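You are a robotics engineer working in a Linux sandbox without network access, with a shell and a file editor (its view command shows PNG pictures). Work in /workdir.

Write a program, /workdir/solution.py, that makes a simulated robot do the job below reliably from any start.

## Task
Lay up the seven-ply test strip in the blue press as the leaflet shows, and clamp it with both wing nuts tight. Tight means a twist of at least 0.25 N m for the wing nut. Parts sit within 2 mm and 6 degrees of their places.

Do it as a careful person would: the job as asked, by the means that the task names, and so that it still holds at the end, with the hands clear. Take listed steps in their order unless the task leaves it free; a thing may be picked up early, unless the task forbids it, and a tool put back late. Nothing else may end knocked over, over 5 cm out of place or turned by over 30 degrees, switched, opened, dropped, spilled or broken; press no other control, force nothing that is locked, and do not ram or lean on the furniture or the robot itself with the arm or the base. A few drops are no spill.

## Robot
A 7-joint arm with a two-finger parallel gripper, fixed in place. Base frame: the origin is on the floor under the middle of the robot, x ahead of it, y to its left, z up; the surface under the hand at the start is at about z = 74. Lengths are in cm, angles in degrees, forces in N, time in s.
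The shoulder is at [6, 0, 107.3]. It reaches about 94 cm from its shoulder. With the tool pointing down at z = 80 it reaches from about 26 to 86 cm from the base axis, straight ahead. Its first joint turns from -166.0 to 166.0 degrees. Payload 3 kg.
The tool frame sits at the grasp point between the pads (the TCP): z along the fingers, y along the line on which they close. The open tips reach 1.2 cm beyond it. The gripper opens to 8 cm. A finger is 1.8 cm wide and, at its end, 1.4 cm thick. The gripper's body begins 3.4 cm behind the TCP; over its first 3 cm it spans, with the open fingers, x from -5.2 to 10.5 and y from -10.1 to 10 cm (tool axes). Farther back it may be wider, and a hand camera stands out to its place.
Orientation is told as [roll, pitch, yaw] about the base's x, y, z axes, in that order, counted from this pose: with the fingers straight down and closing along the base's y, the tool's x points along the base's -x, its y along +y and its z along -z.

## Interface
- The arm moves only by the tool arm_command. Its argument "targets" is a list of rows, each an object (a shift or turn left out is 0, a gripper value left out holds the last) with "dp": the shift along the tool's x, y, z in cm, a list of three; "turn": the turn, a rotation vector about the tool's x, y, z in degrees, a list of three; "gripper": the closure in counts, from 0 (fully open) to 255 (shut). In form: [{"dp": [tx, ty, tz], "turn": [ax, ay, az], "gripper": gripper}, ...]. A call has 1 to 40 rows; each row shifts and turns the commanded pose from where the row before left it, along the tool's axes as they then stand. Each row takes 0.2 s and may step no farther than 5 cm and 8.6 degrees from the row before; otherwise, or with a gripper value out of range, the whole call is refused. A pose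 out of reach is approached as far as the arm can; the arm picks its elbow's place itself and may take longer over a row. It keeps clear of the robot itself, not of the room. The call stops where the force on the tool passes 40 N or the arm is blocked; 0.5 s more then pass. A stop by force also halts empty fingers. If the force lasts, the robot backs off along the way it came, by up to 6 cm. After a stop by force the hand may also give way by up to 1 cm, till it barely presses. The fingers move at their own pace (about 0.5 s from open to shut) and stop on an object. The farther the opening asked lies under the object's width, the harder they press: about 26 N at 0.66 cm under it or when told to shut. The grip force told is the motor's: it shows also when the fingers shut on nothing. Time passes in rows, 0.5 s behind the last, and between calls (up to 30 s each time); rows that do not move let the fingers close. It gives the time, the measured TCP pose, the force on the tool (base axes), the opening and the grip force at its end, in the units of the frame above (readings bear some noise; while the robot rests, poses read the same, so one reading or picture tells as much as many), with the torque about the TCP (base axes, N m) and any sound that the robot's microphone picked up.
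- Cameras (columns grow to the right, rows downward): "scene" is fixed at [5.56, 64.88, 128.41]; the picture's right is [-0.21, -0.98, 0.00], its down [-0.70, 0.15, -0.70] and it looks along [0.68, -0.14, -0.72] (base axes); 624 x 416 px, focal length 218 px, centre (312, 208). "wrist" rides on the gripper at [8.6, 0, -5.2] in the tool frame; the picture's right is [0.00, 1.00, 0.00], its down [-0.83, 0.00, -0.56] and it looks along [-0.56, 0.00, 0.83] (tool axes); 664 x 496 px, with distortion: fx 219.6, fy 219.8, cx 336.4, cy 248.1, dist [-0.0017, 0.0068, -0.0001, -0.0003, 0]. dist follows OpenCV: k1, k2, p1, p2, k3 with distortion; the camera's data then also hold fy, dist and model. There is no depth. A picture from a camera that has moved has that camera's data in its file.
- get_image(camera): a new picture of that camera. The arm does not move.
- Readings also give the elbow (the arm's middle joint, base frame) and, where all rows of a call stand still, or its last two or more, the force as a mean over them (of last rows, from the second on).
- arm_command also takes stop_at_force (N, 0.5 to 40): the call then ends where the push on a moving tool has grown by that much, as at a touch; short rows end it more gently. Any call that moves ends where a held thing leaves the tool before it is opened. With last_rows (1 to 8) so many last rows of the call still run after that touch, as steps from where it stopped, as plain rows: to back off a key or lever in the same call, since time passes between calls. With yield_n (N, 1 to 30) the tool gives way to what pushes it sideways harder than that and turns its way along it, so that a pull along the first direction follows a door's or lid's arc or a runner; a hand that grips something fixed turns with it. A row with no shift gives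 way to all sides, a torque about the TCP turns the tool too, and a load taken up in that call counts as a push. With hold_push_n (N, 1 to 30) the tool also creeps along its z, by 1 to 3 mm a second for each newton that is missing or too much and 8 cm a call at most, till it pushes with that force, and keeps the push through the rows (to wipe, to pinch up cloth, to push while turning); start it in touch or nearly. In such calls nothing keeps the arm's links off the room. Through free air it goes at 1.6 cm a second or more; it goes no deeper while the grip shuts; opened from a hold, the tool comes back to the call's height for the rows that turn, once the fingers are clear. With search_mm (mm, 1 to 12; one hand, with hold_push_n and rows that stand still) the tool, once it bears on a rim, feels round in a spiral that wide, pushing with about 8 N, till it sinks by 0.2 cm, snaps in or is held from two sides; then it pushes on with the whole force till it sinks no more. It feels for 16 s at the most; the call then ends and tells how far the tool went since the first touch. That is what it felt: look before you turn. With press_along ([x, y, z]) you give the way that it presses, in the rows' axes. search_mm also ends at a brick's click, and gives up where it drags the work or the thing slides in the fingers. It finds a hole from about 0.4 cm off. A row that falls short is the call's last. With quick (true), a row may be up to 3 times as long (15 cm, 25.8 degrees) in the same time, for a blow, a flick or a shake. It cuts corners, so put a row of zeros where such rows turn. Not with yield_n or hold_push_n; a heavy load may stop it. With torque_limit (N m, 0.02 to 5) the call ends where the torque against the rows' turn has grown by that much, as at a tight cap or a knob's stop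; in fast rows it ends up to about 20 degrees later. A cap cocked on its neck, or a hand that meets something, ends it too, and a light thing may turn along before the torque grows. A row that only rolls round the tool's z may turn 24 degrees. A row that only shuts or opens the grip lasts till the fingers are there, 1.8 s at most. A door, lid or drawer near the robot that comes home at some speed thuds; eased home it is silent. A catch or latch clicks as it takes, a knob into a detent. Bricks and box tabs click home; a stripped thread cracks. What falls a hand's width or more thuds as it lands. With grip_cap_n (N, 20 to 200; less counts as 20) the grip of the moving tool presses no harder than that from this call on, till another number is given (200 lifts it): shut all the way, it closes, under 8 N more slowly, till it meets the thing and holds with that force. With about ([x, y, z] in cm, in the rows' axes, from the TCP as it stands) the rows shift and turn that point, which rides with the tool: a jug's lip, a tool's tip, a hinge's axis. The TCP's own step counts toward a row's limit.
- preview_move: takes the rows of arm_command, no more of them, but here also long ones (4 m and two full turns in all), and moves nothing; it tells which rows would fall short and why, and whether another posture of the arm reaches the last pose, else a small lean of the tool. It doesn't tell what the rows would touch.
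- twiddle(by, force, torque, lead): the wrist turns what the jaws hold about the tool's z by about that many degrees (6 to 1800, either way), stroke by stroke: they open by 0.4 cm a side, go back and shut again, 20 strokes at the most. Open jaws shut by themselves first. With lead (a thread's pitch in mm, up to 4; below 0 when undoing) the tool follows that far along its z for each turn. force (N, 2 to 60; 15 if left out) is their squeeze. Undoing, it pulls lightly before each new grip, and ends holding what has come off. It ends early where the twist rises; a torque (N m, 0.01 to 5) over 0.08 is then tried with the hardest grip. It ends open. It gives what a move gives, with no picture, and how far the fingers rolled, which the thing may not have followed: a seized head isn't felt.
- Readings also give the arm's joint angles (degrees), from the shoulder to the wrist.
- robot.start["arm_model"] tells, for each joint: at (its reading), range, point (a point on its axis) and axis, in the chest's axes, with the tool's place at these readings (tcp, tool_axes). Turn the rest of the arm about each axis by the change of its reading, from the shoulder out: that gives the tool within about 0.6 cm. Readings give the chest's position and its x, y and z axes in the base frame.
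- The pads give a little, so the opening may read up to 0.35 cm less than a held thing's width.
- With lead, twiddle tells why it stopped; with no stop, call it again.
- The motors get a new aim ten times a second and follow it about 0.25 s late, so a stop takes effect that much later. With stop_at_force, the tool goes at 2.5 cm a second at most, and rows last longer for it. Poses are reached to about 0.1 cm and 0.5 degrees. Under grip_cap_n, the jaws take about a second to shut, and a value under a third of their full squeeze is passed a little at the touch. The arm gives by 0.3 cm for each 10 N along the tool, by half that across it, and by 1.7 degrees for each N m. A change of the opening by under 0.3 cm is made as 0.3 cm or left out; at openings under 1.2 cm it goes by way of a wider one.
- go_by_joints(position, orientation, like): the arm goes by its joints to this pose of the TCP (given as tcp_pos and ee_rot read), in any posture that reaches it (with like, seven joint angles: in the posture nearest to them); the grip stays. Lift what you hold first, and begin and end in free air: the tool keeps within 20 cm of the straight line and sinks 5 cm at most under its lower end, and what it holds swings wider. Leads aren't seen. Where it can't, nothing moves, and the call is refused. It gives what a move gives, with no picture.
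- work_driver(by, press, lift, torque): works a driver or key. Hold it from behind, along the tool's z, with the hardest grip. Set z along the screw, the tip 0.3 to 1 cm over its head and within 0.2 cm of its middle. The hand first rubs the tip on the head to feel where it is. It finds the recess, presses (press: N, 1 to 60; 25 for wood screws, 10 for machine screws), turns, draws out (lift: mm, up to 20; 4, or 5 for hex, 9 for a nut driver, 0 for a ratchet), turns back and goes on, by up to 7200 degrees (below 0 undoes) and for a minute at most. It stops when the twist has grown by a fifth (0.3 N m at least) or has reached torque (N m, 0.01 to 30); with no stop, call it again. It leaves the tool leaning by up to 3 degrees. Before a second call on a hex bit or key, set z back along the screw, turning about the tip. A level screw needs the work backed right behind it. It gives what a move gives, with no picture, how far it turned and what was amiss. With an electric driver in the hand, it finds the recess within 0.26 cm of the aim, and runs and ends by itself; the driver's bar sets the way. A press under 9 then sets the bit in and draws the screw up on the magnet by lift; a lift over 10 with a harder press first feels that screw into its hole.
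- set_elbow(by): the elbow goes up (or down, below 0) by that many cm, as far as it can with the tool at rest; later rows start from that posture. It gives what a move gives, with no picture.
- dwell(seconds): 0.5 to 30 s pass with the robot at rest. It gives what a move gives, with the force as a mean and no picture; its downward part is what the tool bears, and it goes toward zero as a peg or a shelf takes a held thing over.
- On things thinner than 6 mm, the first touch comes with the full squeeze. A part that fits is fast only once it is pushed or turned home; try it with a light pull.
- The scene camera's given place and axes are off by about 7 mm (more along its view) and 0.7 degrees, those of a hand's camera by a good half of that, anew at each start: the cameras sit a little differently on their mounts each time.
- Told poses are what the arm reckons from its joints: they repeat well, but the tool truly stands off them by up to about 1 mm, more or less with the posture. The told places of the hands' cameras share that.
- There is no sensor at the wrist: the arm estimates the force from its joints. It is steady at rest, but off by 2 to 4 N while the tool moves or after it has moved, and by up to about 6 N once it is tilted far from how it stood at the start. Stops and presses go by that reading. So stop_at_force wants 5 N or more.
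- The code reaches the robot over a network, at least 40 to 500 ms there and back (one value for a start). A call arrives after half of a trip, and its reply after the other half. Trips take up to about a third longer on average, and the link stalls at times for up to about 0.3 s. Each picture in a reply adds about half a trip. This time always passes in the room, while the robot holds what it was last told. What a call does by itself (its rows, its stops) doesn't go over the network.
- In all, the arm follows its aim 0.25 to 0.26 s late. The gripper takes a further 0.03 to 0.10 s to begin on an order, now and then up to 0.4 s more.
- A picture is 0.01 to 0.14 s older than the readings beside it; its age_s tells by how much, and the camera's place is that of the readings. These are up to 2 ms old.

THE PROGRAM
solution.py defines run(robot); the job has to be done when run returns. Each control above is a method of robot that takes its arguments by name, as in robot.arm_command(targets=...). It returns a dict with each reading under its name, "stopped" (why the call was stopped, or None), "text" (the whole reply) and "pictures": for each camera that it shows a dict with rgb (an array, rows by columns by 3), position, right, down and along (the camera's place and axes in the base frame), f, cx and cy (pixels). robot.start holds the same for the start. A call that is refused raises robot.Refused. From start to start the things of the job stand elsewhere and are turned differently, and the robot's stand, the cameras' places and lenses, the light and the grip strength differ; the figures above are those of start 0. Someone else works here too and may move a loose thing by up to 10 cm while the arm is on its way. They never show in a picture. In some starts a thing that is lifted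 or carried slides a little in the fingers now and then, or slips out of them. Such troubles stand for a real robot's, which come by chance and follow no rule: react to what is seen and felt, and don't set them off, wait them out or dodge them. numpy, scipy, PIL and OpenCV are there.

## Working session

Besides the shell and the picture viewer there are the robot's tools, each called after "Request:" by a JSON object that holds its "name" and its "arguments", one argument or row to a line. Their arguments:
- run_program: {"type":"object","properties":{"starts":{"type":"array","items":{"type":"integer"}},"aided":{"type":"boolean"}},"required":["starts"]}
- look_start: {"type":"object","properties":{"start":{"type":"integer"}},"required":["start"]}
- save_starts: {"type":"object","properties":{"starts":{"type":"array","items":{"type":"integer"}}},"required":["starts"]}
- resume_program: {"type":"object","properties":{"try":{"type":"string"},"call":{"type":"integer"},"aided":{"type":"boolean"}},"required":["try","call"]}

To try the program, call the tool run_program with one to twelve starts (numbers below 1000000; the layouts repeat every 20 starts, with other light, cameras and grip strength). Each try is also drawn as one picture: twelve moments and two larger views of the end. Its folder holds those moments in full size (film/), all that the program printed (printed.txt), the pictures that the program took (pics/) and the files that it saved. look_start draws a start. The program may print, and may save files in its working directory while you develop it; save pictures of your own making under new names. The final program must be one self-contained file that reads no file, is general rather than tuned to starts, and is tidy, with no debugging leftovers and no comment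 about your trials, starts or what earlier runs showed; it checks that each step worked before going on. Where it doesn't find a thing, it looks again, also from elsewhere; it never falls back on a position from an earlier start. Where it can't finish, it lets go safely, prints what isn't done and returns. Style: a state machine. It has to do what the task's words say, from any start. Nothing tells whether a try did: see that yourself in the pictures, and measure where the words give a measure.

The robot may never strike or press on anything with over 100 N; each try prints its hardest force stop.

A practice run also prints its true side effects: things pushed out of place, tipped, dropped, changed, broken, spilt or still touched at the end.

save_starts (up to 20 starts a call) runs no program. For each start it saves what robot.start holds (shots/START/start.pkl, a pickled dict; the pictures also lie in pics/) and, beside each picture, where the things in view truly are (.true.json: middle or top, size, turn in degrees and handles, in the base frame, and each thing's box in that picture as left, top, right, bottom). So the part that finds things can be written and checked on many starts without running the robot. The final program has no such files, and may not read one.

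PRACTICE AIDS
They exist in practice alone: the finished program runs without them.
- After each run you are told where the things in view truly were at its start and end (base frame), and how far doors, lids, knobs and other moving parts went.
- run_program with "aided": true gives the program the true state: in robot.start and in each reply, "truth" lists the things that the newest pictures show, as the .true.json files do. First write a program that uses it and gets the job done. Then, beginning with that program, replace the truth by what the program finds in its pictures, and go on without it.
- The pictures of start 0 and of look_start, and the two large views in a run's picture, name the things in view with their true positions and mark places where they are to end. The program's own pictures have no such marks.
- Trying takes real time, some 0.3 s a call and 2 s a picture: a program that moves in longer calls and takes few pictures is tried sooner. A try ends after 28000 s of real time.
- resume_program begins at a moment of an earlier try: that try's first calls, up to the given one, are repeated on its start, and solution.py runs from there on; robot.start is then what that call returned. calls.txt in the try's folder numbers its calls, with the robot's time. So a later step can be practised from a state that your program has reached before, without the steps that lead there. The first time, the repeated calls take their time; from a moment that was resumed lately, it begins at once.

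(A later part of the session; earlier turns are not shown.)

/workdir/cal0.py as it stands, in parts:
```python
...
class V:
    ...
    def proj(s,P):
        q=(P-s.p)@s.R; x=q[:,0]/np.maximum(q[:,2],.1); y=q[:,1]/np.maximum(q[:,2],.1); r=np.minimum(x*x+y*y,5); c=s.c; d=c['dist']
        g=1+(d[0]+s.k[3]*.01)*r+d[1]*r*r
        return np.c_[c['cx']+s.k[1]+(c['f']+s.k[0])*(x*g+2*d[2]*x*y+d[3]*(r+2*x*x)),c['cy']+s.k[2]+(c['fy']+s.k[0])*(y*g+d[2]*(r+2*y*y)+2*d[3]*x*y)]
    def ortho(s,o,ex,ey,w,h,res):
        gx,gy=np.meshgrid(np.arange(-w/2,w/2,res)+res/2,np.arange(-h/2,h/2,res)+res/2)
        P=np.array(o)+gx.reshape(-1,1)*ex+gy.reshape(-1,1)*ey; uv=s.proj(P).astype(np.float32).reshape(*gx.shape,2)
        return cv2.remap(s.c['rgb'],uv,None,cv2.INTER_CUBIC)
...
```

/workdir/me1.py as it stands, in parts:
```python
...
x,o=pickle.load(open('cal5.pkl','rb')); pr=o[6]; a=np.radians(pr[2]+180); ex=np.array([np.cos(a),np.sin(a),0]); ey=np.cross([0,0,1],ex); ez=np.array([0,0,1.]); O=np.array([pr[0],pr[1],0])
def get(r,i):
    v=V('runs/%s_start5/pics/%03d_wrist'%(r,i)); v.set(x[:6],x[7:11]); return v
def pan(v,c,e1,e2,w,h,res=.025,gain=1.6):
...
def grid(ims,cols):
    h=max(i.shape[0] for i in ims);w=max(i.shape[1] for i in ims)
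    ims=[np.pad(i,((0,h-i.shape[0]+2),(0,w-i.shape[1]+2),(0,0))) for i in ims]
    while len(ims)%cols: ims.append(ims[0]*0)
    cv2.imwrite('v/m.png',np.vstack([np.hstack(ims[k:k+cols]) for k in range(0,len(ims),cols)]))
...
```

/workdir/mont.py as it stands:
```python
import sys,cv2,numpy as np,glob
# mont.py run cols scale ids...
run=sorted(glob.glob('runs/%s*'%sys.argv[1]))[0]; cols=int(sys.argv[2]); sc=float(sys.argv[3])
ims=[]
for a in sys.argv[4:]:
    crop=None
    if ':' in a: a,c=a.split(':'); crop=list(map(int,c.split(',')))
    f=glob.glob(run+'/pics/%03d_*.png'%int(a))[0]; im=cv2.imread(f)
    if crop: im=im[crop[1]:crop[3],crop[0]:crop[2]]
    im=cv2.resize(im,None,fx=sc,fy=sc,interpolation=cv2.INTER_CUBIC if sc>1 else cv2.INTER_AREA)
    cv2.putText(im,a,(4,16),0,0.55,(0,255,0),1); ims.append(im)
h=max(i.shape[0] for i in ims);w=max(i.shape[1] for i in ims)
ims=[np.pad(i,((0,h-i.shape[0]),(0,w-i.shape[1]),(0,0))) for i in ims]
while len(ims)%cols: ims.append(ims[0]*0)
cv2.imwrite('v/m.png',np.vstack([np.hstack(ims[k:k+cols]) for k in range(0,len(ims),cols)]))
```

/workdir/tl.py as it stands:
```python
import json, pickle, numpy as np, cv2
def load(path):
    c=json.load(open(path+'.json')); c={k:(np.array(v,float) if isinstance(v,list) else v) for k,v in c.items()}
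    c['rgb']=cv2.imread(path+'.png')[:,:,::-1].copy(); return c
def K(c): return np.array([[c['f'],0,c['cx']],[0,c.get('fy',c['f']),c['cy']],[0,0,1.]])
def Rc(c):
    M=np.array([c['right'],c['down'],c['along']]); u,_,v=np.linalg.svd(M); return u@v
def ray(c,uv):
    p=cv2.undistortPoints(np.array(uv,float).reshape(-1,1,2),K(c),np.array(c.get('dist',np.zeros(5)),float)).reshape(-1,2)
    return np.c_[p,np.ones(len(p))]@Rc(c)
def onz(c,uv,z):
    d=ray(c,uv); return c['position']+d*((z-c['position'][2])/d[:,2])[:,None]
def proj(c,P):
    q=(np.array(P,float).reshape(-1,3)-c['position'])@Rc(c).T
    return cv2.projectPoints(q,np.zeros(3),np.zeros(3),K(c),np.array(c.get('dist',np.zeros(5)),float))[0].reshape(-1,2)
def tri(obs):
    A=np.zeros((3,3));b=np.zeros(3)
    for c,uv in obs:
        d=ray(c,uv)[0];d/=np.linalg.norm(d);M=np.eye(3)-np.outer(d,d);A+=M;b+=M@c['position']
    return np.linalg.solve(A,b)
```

View /workdir/v/m.png

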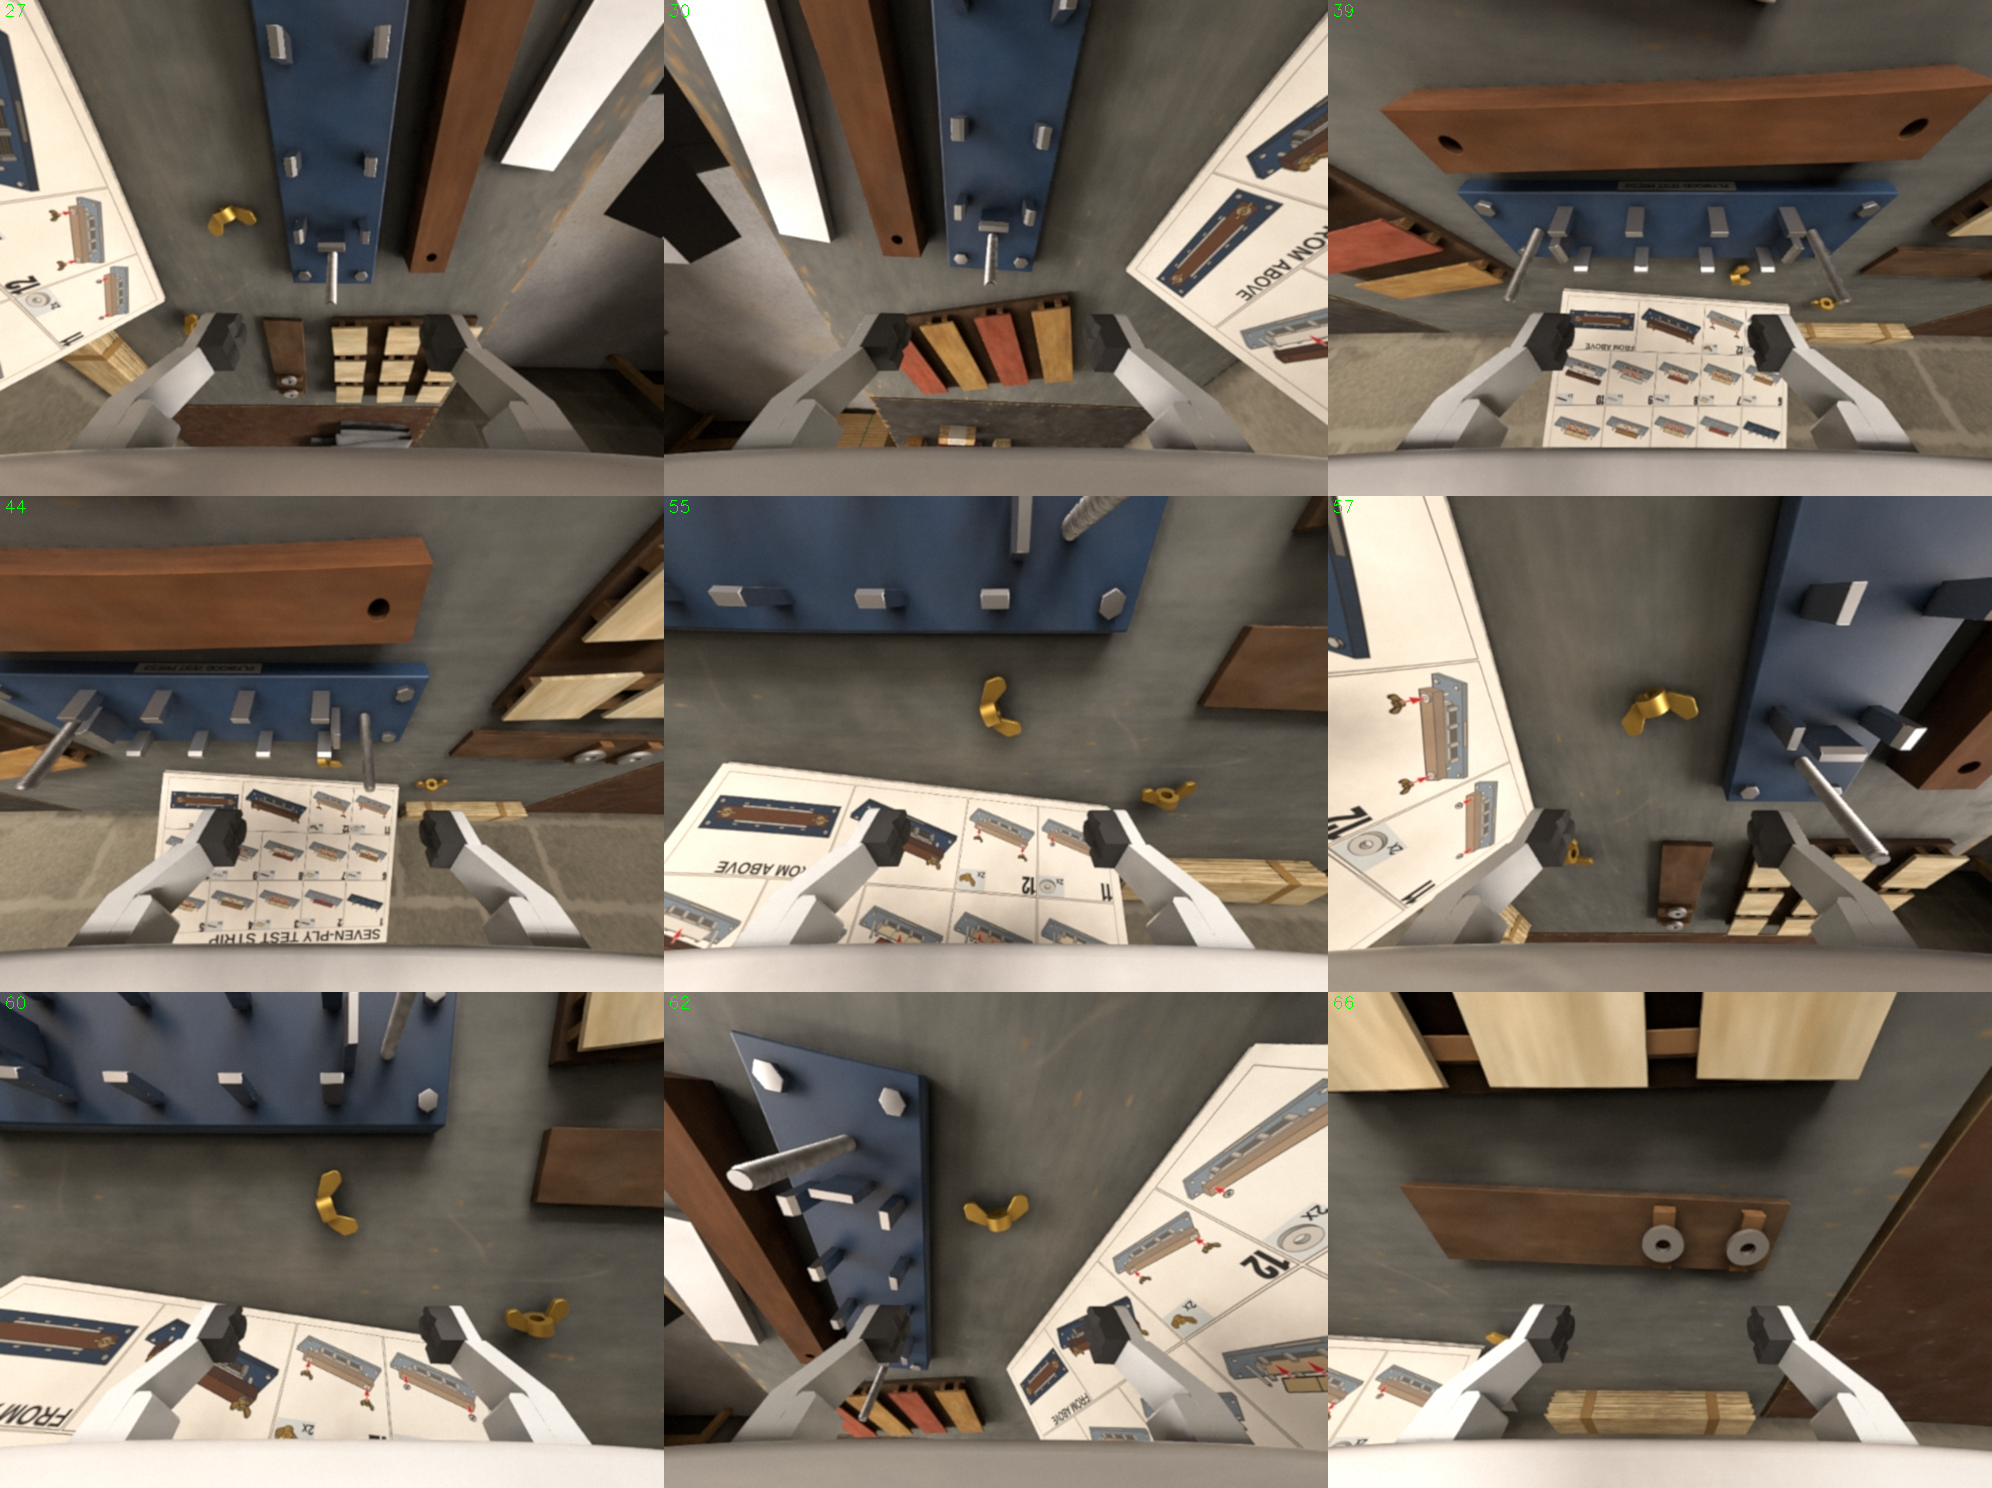

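View /workdir/v/a.png

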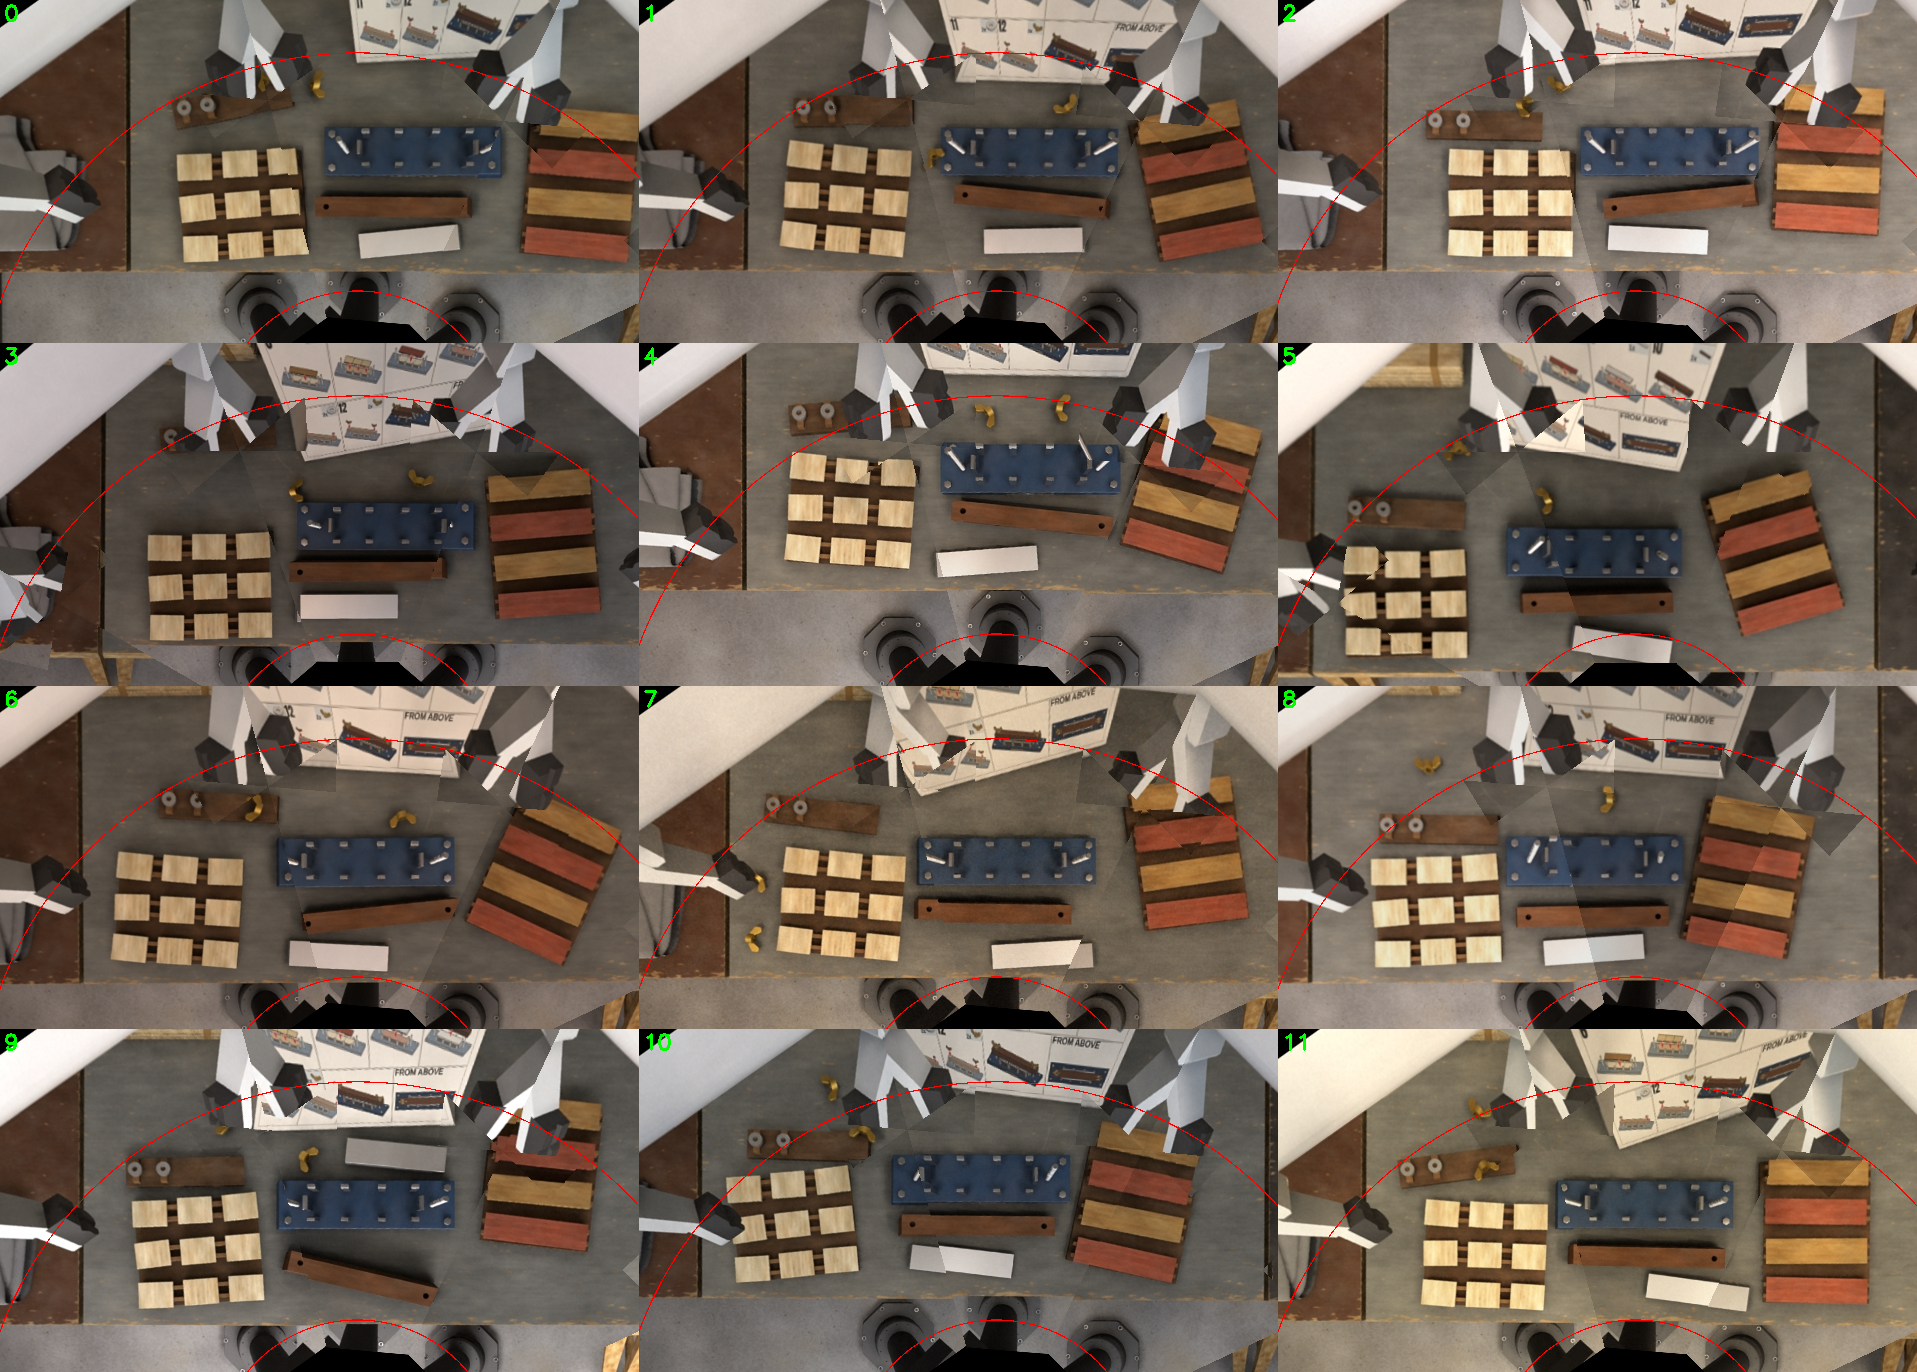

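View /workdir/v/b.png

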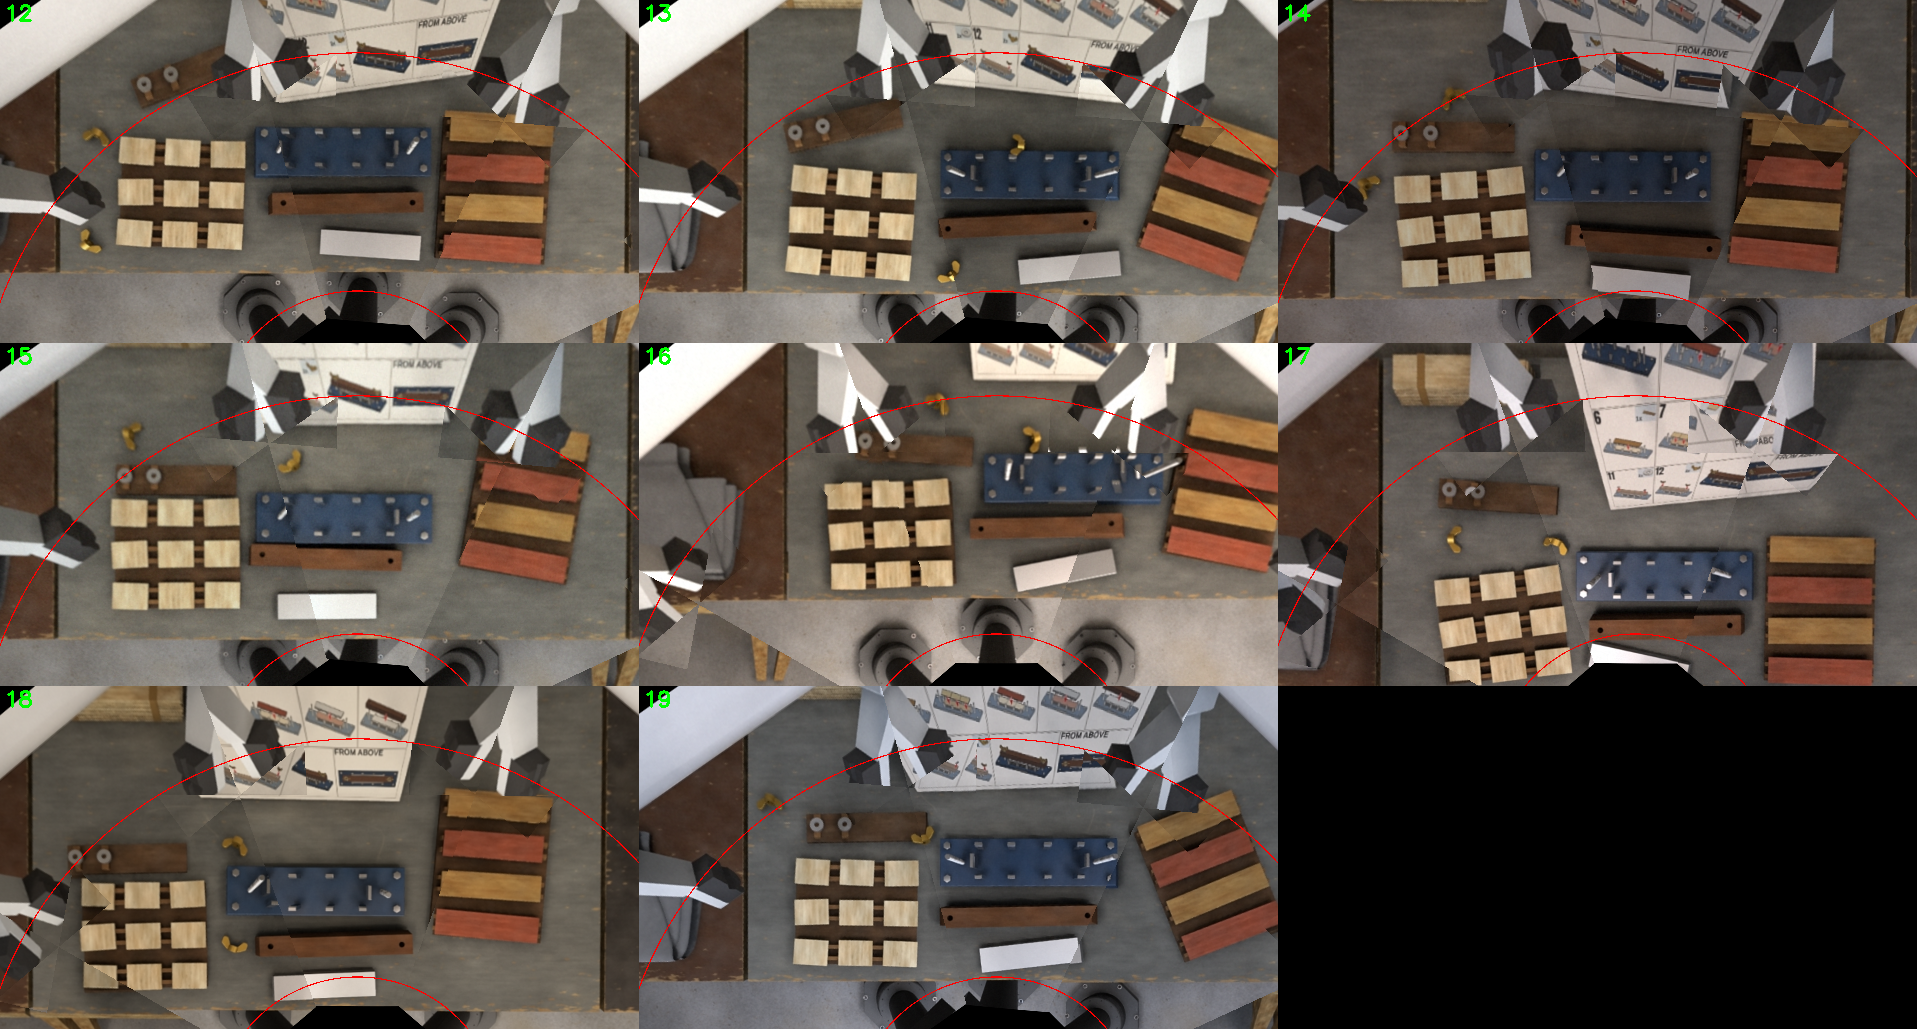

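```bash
cd /workdir; cat > me2.py <<'E'
from me1 import *
grid([pan(get('004',i),c,(1,0,0),(0,1,0),10,10,.02,2.0) for i,c in ((57,(11,0,75.8)),(55,(11,-2,75.8)),(60,(11,-2,75.8)),(62,(12,0,75.8)),(27,(3.5,0,75.8)),(57,(3.5,0,75.8)))],3)
E
python me2.py
```

```text
(no output)
```

View /workdir/v/m.png

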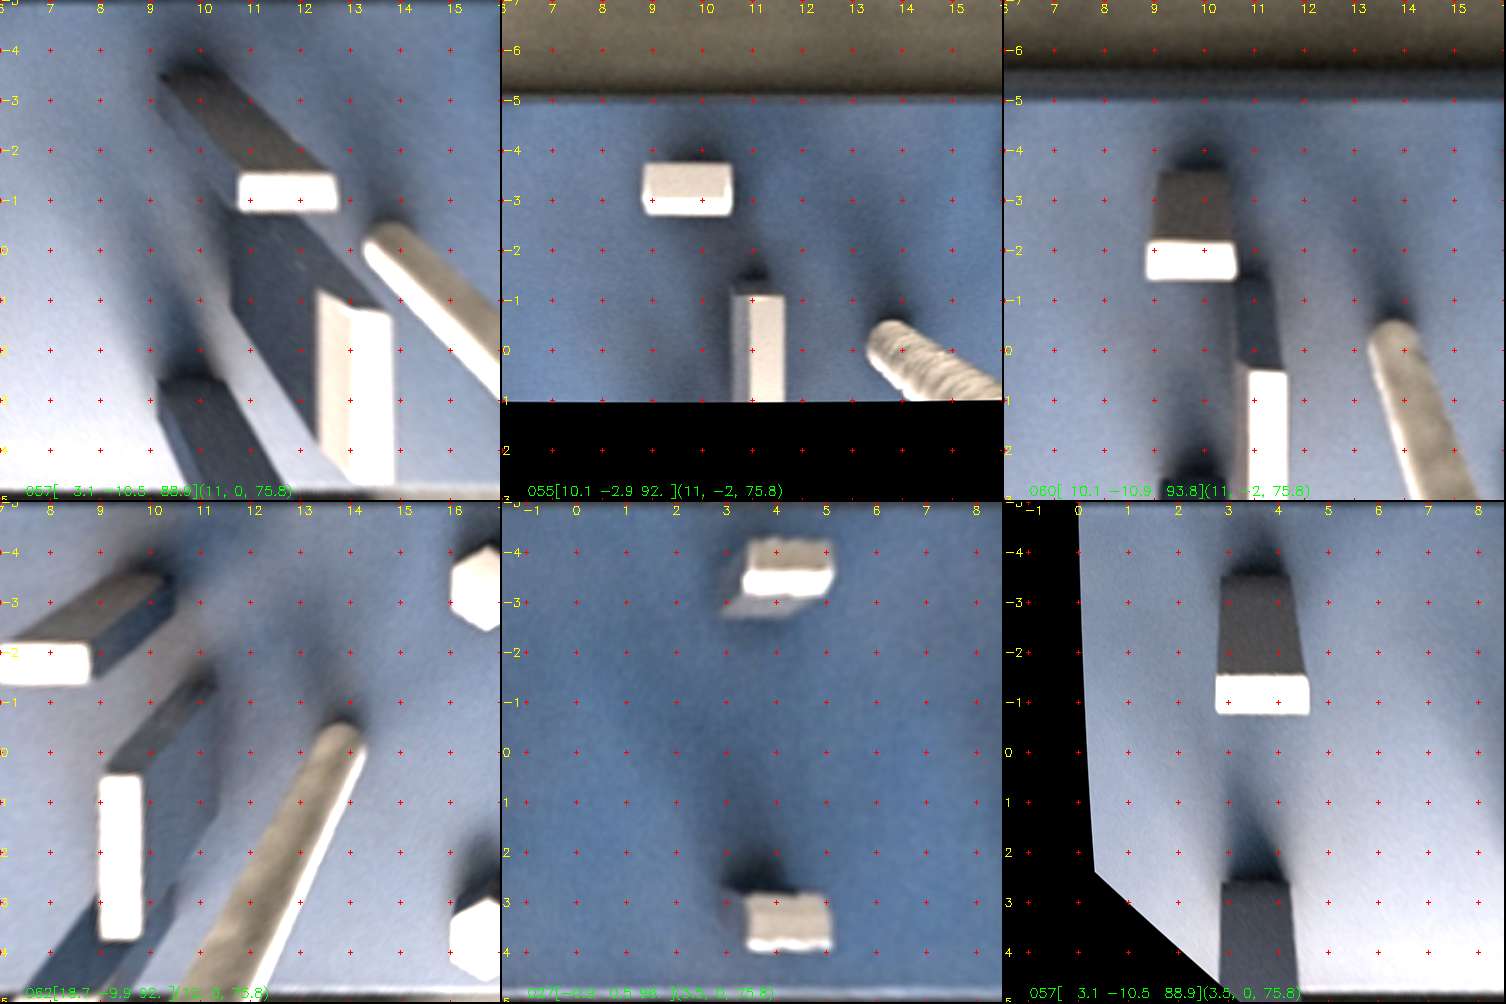

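```bash
cd /workdir; cat > me3.py <<'E'
from me1 import *
ims=[]
for r,i in (('004',55),('004',57),('004',60),('004',62),('004',27),('004',49),('004',44),('004',46)):
    v=get(r,i); c=np.array([10.2,-11.2,75.0]); P=O+c[0]*ex+c[1]*ey+c[2]*ez
    d=P-v.p; d/=np.linalg.norm(d); e1=ey-d*(ey@d); e1/=np.linalg.norm(e1); e2=np.cross(d,e1)
    im=v.ortho(P,e1,e2,8,8,.02)[:,:,::-1].copy(); cv2.putText(im,str(i)+str(np.round(np.array([ex,ey,ez])@(v.p-P),1)),(5,15),0,.5,(0,255,0)); ims.append(im)
grid(ims,4)
E
python me3.py; python - <<'E'
import json,glob
for f in sorted(glob.glob('/workdir/shots/*/pics/*.true.json')):
    for t in json.load(open(f))['things']:
        if 'nut' in t['name'] and 'board' not in t['name']: print(f[15:30],t)
E
```

```text
14/pics/000_sce {'name': 'wing nut', 'centre': [3.5, 76.0, 75.0], 'size': [5.4, 2.0, 2.6], 'yaw': 6.0, 'tilt': 90, 'foot_top_z': [74.0, 76.0], 'box': [214, 136, 225, 141]}
14/pics/000_wri {'name': 'wing nut', 'centre': [3.5, 76.0, 75.0], 'size': [5.4, 2.0, 2.6], 'yaw': 6.0, 'tilt': 90, 'foot_top_z': [74.0, 76.0]}
3/pics/000_scen {'name': 'wing nut', 'centre': [66.0, 12.7, 75.1], 'size': [5.4, 2.0, 2.6], 'yaw': 9.0, 'tilt': 86, 'foot_top_z': [73.2, 77.1], 'box': [469, 176, 480, 184]}
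3/pics/000_wris {'name': 'wing nut', 'centre': [66.0, 12.7, 75.1], 'size': [5.4, 2.0, 2.6], 'yaw': 9.0, 'tilt': 86, 'foot_top_z': [73.2, 77.1], 'box': [334, 291, 347, 303]}
```

View /workdir/v/m.png

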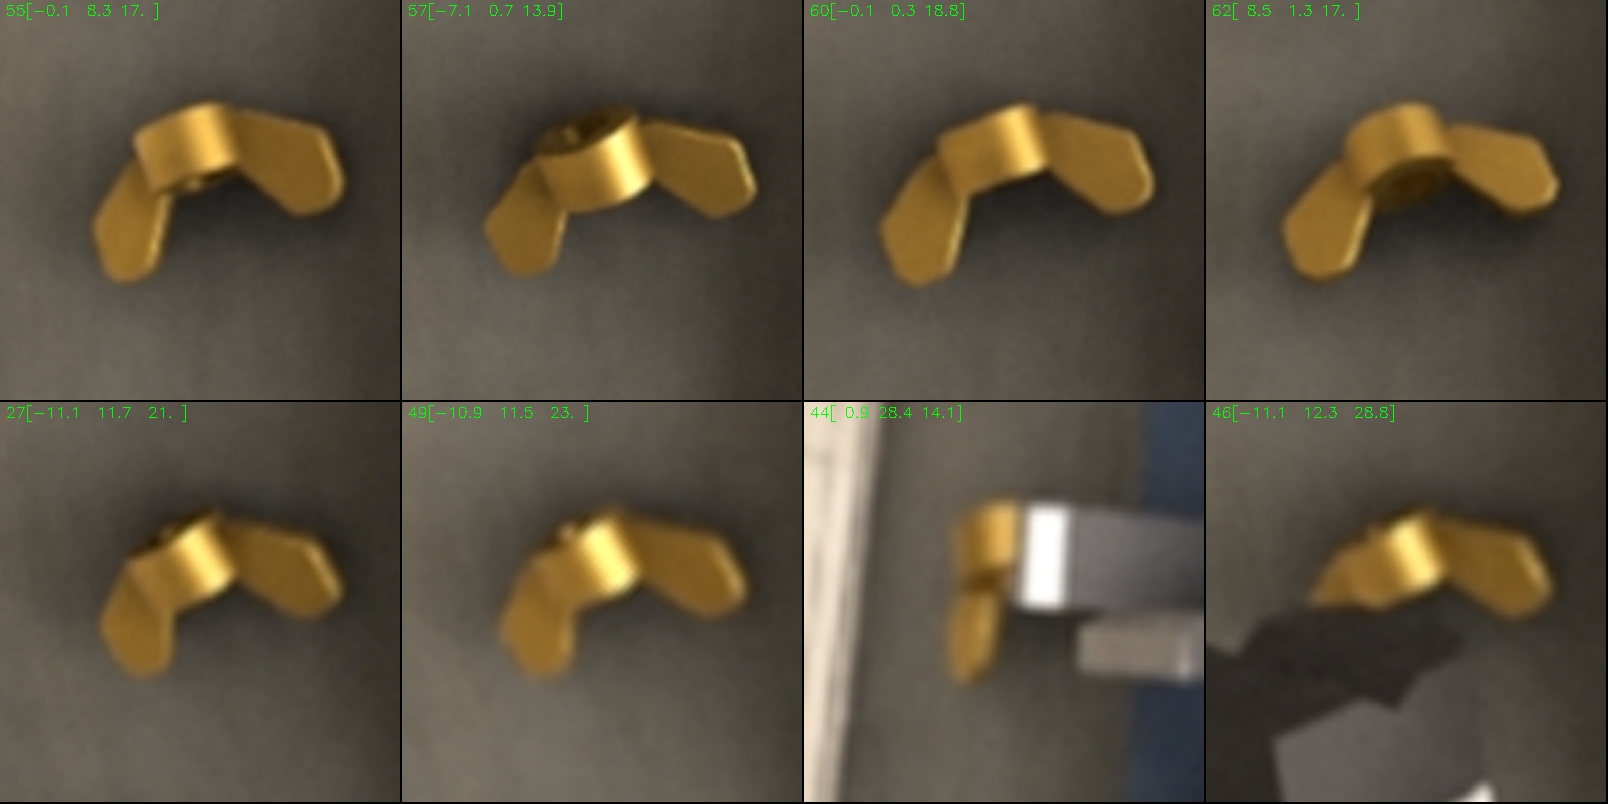

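```bash
cd /workdir; python - <<'E'
from me1 import *
# nut pose in start 5 from picture 60
v=get('004',60); c=np.array([10.2,-11.2,75.0]); P=O+c[0]*ex+c[1]*ey+c[2]*ez
d=P-v.p; d/=np.linalg.norm(d); e1=ey-d*(ey@d); e1/=np.linalg.norm(e1); e2=np.cross(d,e1)
f=lambda x,y: P+(x-804-200)*.02*e1+(y-200)*.02*e2
B=f(985,123); print(B, .92*e1-.39*e2, .39*e1+.92*e2, x[:6])
E
python mont.py 004_start5 3 2 81:250,20,560,260 83:250,20,560,260 85:250,20,560,260 87:250,20,560,260 89:250,20,560,260 66:230,170,490,330
```

```text
[65.    17.76  74.997] [-0.919 -0.391 -0.015] [-0.391  0.919 -0.001] [-0.229 -0.13  -0.222  0.17   0.224  0.194]Traceback (most recent call last):
  File "/workdir/mont.py", line 8, in <module>
    f=glob.glob(run+'/pics/%03d_*.png'%int(a))[0]; im=cv2.imread(f)
      ~~~~~~~~~~~~~~~~~~~~~~~~~~~~~~~~~~~~~~~~^^^
IndexError: list index out of range
```

View /workdir/v/m.png

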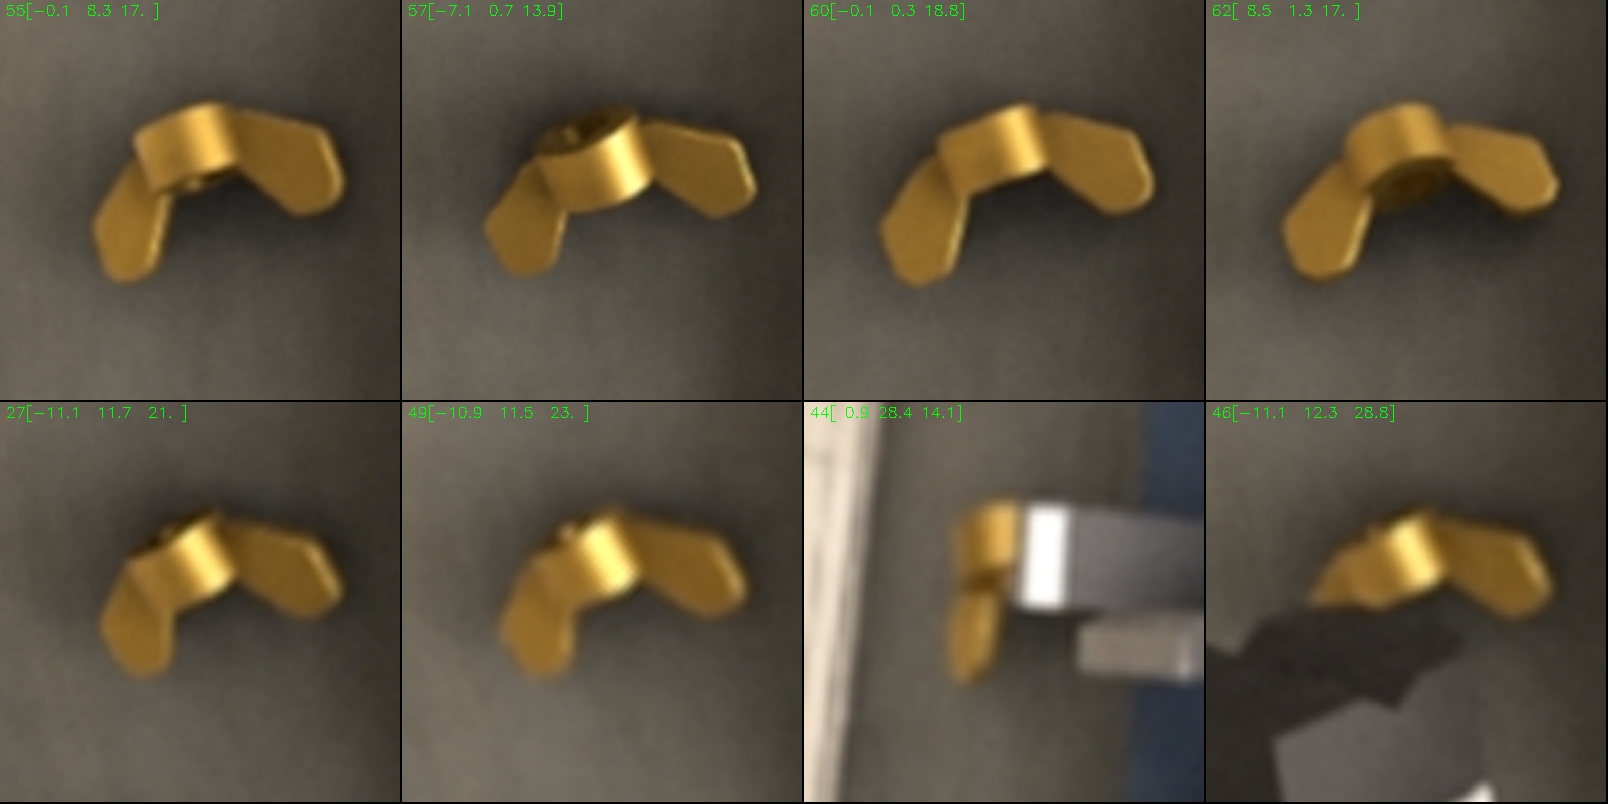

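```bash
cd /workdir; cat > col.py <<'E'
from cal0 import *
def feat(rgb):
    l=np.log(rgb.astype(np.float32)+4); return np.stack([l[...,1],l[...,0]-l[...,1],l[...,1]-l[...,2]],-1)
def table(v):
    gx,gy=np.meshgrid(np.arange(-10,100,1.),np.arange(-60,100,1.)); P=np.c_[gx.ravel(),gy.ravel(),np.full(gx.size,74.)]
    r=np.hypot(P[:,0]-6,P[:,1]); P=P[(r>42)&(r<80)]
    uv=v.proj(P); ok=(uv[:,0]>2)&(uv[:,0]<660)&(uv[:,1]>2)&(uv[:,1]<305)&(((P-v.p)@v.R)[:,2]>3)
    F=feat(v.img[uv[ok,1].astype(int),uv[ok,0].astype(int)])
    m=np.array([np.log(105),.04,.1])
    for s in (2,1.5,1,1,1,1):
        w=np.exp(-.5*(((F-m)/(s*np.array([.25,.04,.05])))**2).sum(1)); m=w@F/w.sum()
    return m,w.mean()
if __name__=='__main__':
  D={}
  for s in range(20):
    r=glob.glob('runs/00[56]_start%d'%s)[0]; Vs=[V(p[:-4]) for p in sorted(glob.glob(r+'/pics/*wrist.png'))]
    T=json.load(open('shots/%d/pics/000_scene.true.json'%s))['things']
    tb=[table(v) for v in Vs]; print(s,' '.join('%3.0f %.2f %.2f (%.2f)|'%(np.exp(m[0]),m[1],m[2],w) for m,w in tb))
    for v,(m,_) in zip(Vs,tb):
        for t in T:
            c=np.array(t['centre'])+[0,0,t['size'][2]/2]; a=np.radians(t['yaw']); e=np.array([np.cos(a),np.sin(a),0])
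            P=c+np.outer(np.linspace(-.35,.35,5)*t['size'][0],e); uv=v.proj(P); ok=(uv[:,0]>2)&(uv[:,0]<660)&(uv[:,1]>2)&(uv[:,1]<300)&(((P-v.p)@v.R)[:,2]>3)
            D.setdefault(t['name'],[]).extend(feat(v.img[uv[ok,1].astype(int),uv[ok,0].astype(int)])-m)
  for k,x in D.items():
    x=np.array(x); print(k,len(x)); 
    if len(x): print(np.percentile(x,[1,10,50,90,99],axis=0).T)
E
python col.py
```

```text
0 103 0.04 0.09 (0.25)|  89 0.05 0.13 (0.27)|  86 0.05 0.12 (0.21)| 136 0.02 0.04 (0.42)| 115 0.03 0.05 (0.42)|
1  97 0.08 0.12 (0.30)|  86 0.08 0.12 (0.27)|  88 0.08 0.11 (0.23)| 120 0.07 0.07 (0.44)| 106 0.07 0.08 (0.46)|
2 153 0.09 0.06 (0.50)| 152 0.08 0.07 (0.56)| 169 0.08 0.06 (0.49)| 116 0.08 0.09 (0.28)| 124 0.08 0.09 (0.35)|
3  69 0.10 0.10 (0.21)| 109 0.05 0.01 (0.24)|  68 0.10 0.10 (0.26)| 104 0.09 0.04 (0.32)| 109 0.08 0.03 (0.40)|
4 109 0.07 0.10 (0.29)| 113 0.08 0.10 (0.31)| 109 0.07 0.09 (0.27)| 135 0.06 0.04 (0.48)| 125 0.06 0.05 (0.46)|
5  84 0.06 0.12 (0.33)| 108 0.07 0.10 (0.27)|  82 0.06 0.12 (0.34)| 106 0.07 0.09 (0.37)| 126 0.07 0.07 (0.41)|
6  93 0.11 0.12 (0.36)|  78 0.11 0.13 (0.31)|  87 0.11 0.12 (0.33)| 110 0.11 0.09 (0.43)| 114 0.12 0.10 (0.50)|
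7 104 0.12 0.19 (0.34)|  97 0.12 0.19 (0.32)|  99 0.12 0.18 (0.34)| 115 0.12 0.16 (0.48)| 129 0.12 0.16 (0.52)|
8 139 0.08 0.08 (0.45)| 134 0.08 0.08 (0.52)| 144 0.08 0.07 (0.47)|  85 0.08 0.11 (0.33)| 108 0.09 0.12 (0.28)|
9 144 0.04 0.04 (0.46)| 165 0.04 0.04 (0.56)| 130 0.04 0.04 (0.47)|  98 0.03 0.06 (0.32)| 100 0.04 0.06 (0.21)|
10 107 0.03 0.07 (0.35)|  91 0.03 0.08 (0.34)|  92 0.03 0.07 (0.32)| 121 0.03 0.03 (0.45)| 121 0.03 0.04 (0.48)|
11 140 0.09 0.17 (0.41)| 142 0.09 0.17 (0.51)| 150 0.09 0.16 (0.44)| 102 0.09 0.21 (0.30)| 112 0.09 0.21 (0.33)|
12 143 0.05 0.07 (0.44)| 144 0.05 0.07 (0.52)| 152 0.05 0.06 (0.46)|  88 0.05 0.09 (0.28)|  95 0.05 0.10 (0.27)|
13 134 0.04 0.05 (0.49)| 134 0.04 0.05 (0.49)| 133 0.04 0.05 (0.41)|  81 0.03 0.08 (0.25)|  96 0.03 0.09 (0.29)|
14  95 0.05 0.02 (0.34)|  97 0.06 0.02 (0.40)|  95 0.06 0.02 (0.36)|  65 0.07 0.06 (0.22)|  77 0.07 0.07 (0.23)|
15 131 0.02 0.05 (0.42)| 138 0.02 0.05 (0.49)| 135 0.02 0.05 (0.44)| 114 0.03 0.09 (0.35)|  99 0.03 0.10 (0.34)|
16 118 0.08 0.09 (0.25)| 160 0.07 0.07 (0.38)| 115 0.07 0.09 (0.22)| 141 0.07 0.07 (0.41)| 128 0.07 0.07 (0.46)|
17 101 0.06 0.06 (0.37)| 111 0.06 0.03 (0.30)|  99 0.06 0.06 (0.37)| 103 0.07 0.05 (0.37)| 113 0.06 0.02 (0.39)|
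18  82 0.06 0.13 (0.35)| 105 0.06 0.11 (0.35)|  90 0.06 0.12 (0.40)| 106 0.07 0.10 (0.34)| 113 0.07 0.08 (0.38)|
19  81 -0.00 0.00 (0.36)|  88 0.00 0.01 (0.27)|  88 -0.00 0.01 (0.30)| 116 0.00 -0.04 (0.45)| 113 0.00 -0.03 (0.49)|
face veneer 524
[[-0.727 -0.582 -0.41  -0.195 -0.08 ]
 [ 0.536  0.558  0.59   0.633  0.67 ]
 [ 0.162  0.196  0.245  0.292  0.334]]
crossband 1975
[[ 0.092  0.316  0.619  0.735  0.798]
 [-0.012  0.047  0.085  0.11   0.129]
 [ 0.086  0.132  0.176  0.227  0.281]]
core veneer 395
[[-0.266 -0.123  0.065  0.252  0.375]
 [ 0.189  0.21   0.238  0.282  0.311]
 [ 0.377  0.417  0.475  0.524  0.566]]
pressure plate 305
[[-0.095  0.135  0.639  0.848  0.954]
 [-0.077 -0.033  0.001  0.021  0.048]
 [-0.099 -0.073 -0.042  0.012  0.048]]
clamp beam 337
[[-0.818 -0.704 -0.394 -0.262 -0.184]
 [ 0.333  0.352  0.375  0.401  0.426]
 [ 0.264  0.289  0.336  0.386  0.424]]
thick washer 72
[[-0.64  -0.413  0.045  0.271  0.444]
 [-0.026 -0.012  0.023  0.145  0.245]
 [-0.072 -0.052 -0.015  0.103  0.213]]
wing nut 12
[[-0.765 -0.616 -0.403 -0.1    0.41 ]
 [ 0.001  0.007  0.111  0.254  0.297]
 [ 0.035  0.069  0.323  0.807  0.931]]
```

```bash
cd /workdir; ls runs/004_start5/pics | grep scene.png; python mont.py 004_start5 3 1.05 $(ls runs/004_start5/pics | grep scene.png | cut -c1-3 | tail -5); cat runs/004_start5/pics/081_scene.json
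```

```text
000_scene.png
081_scene.png
083_scene.png
085_scene.png
{"position": [22.08, 64.49, 128.37], "right": [-0.9856, -0.1693, 0.0], "down": [-0.131, 0.7623, -0.6339], "along": [0.1073, -0.6247, -0.7734], "f": 209.1, "cx": 312.0, "cy": 208.0, "age_s": 0.033}
```

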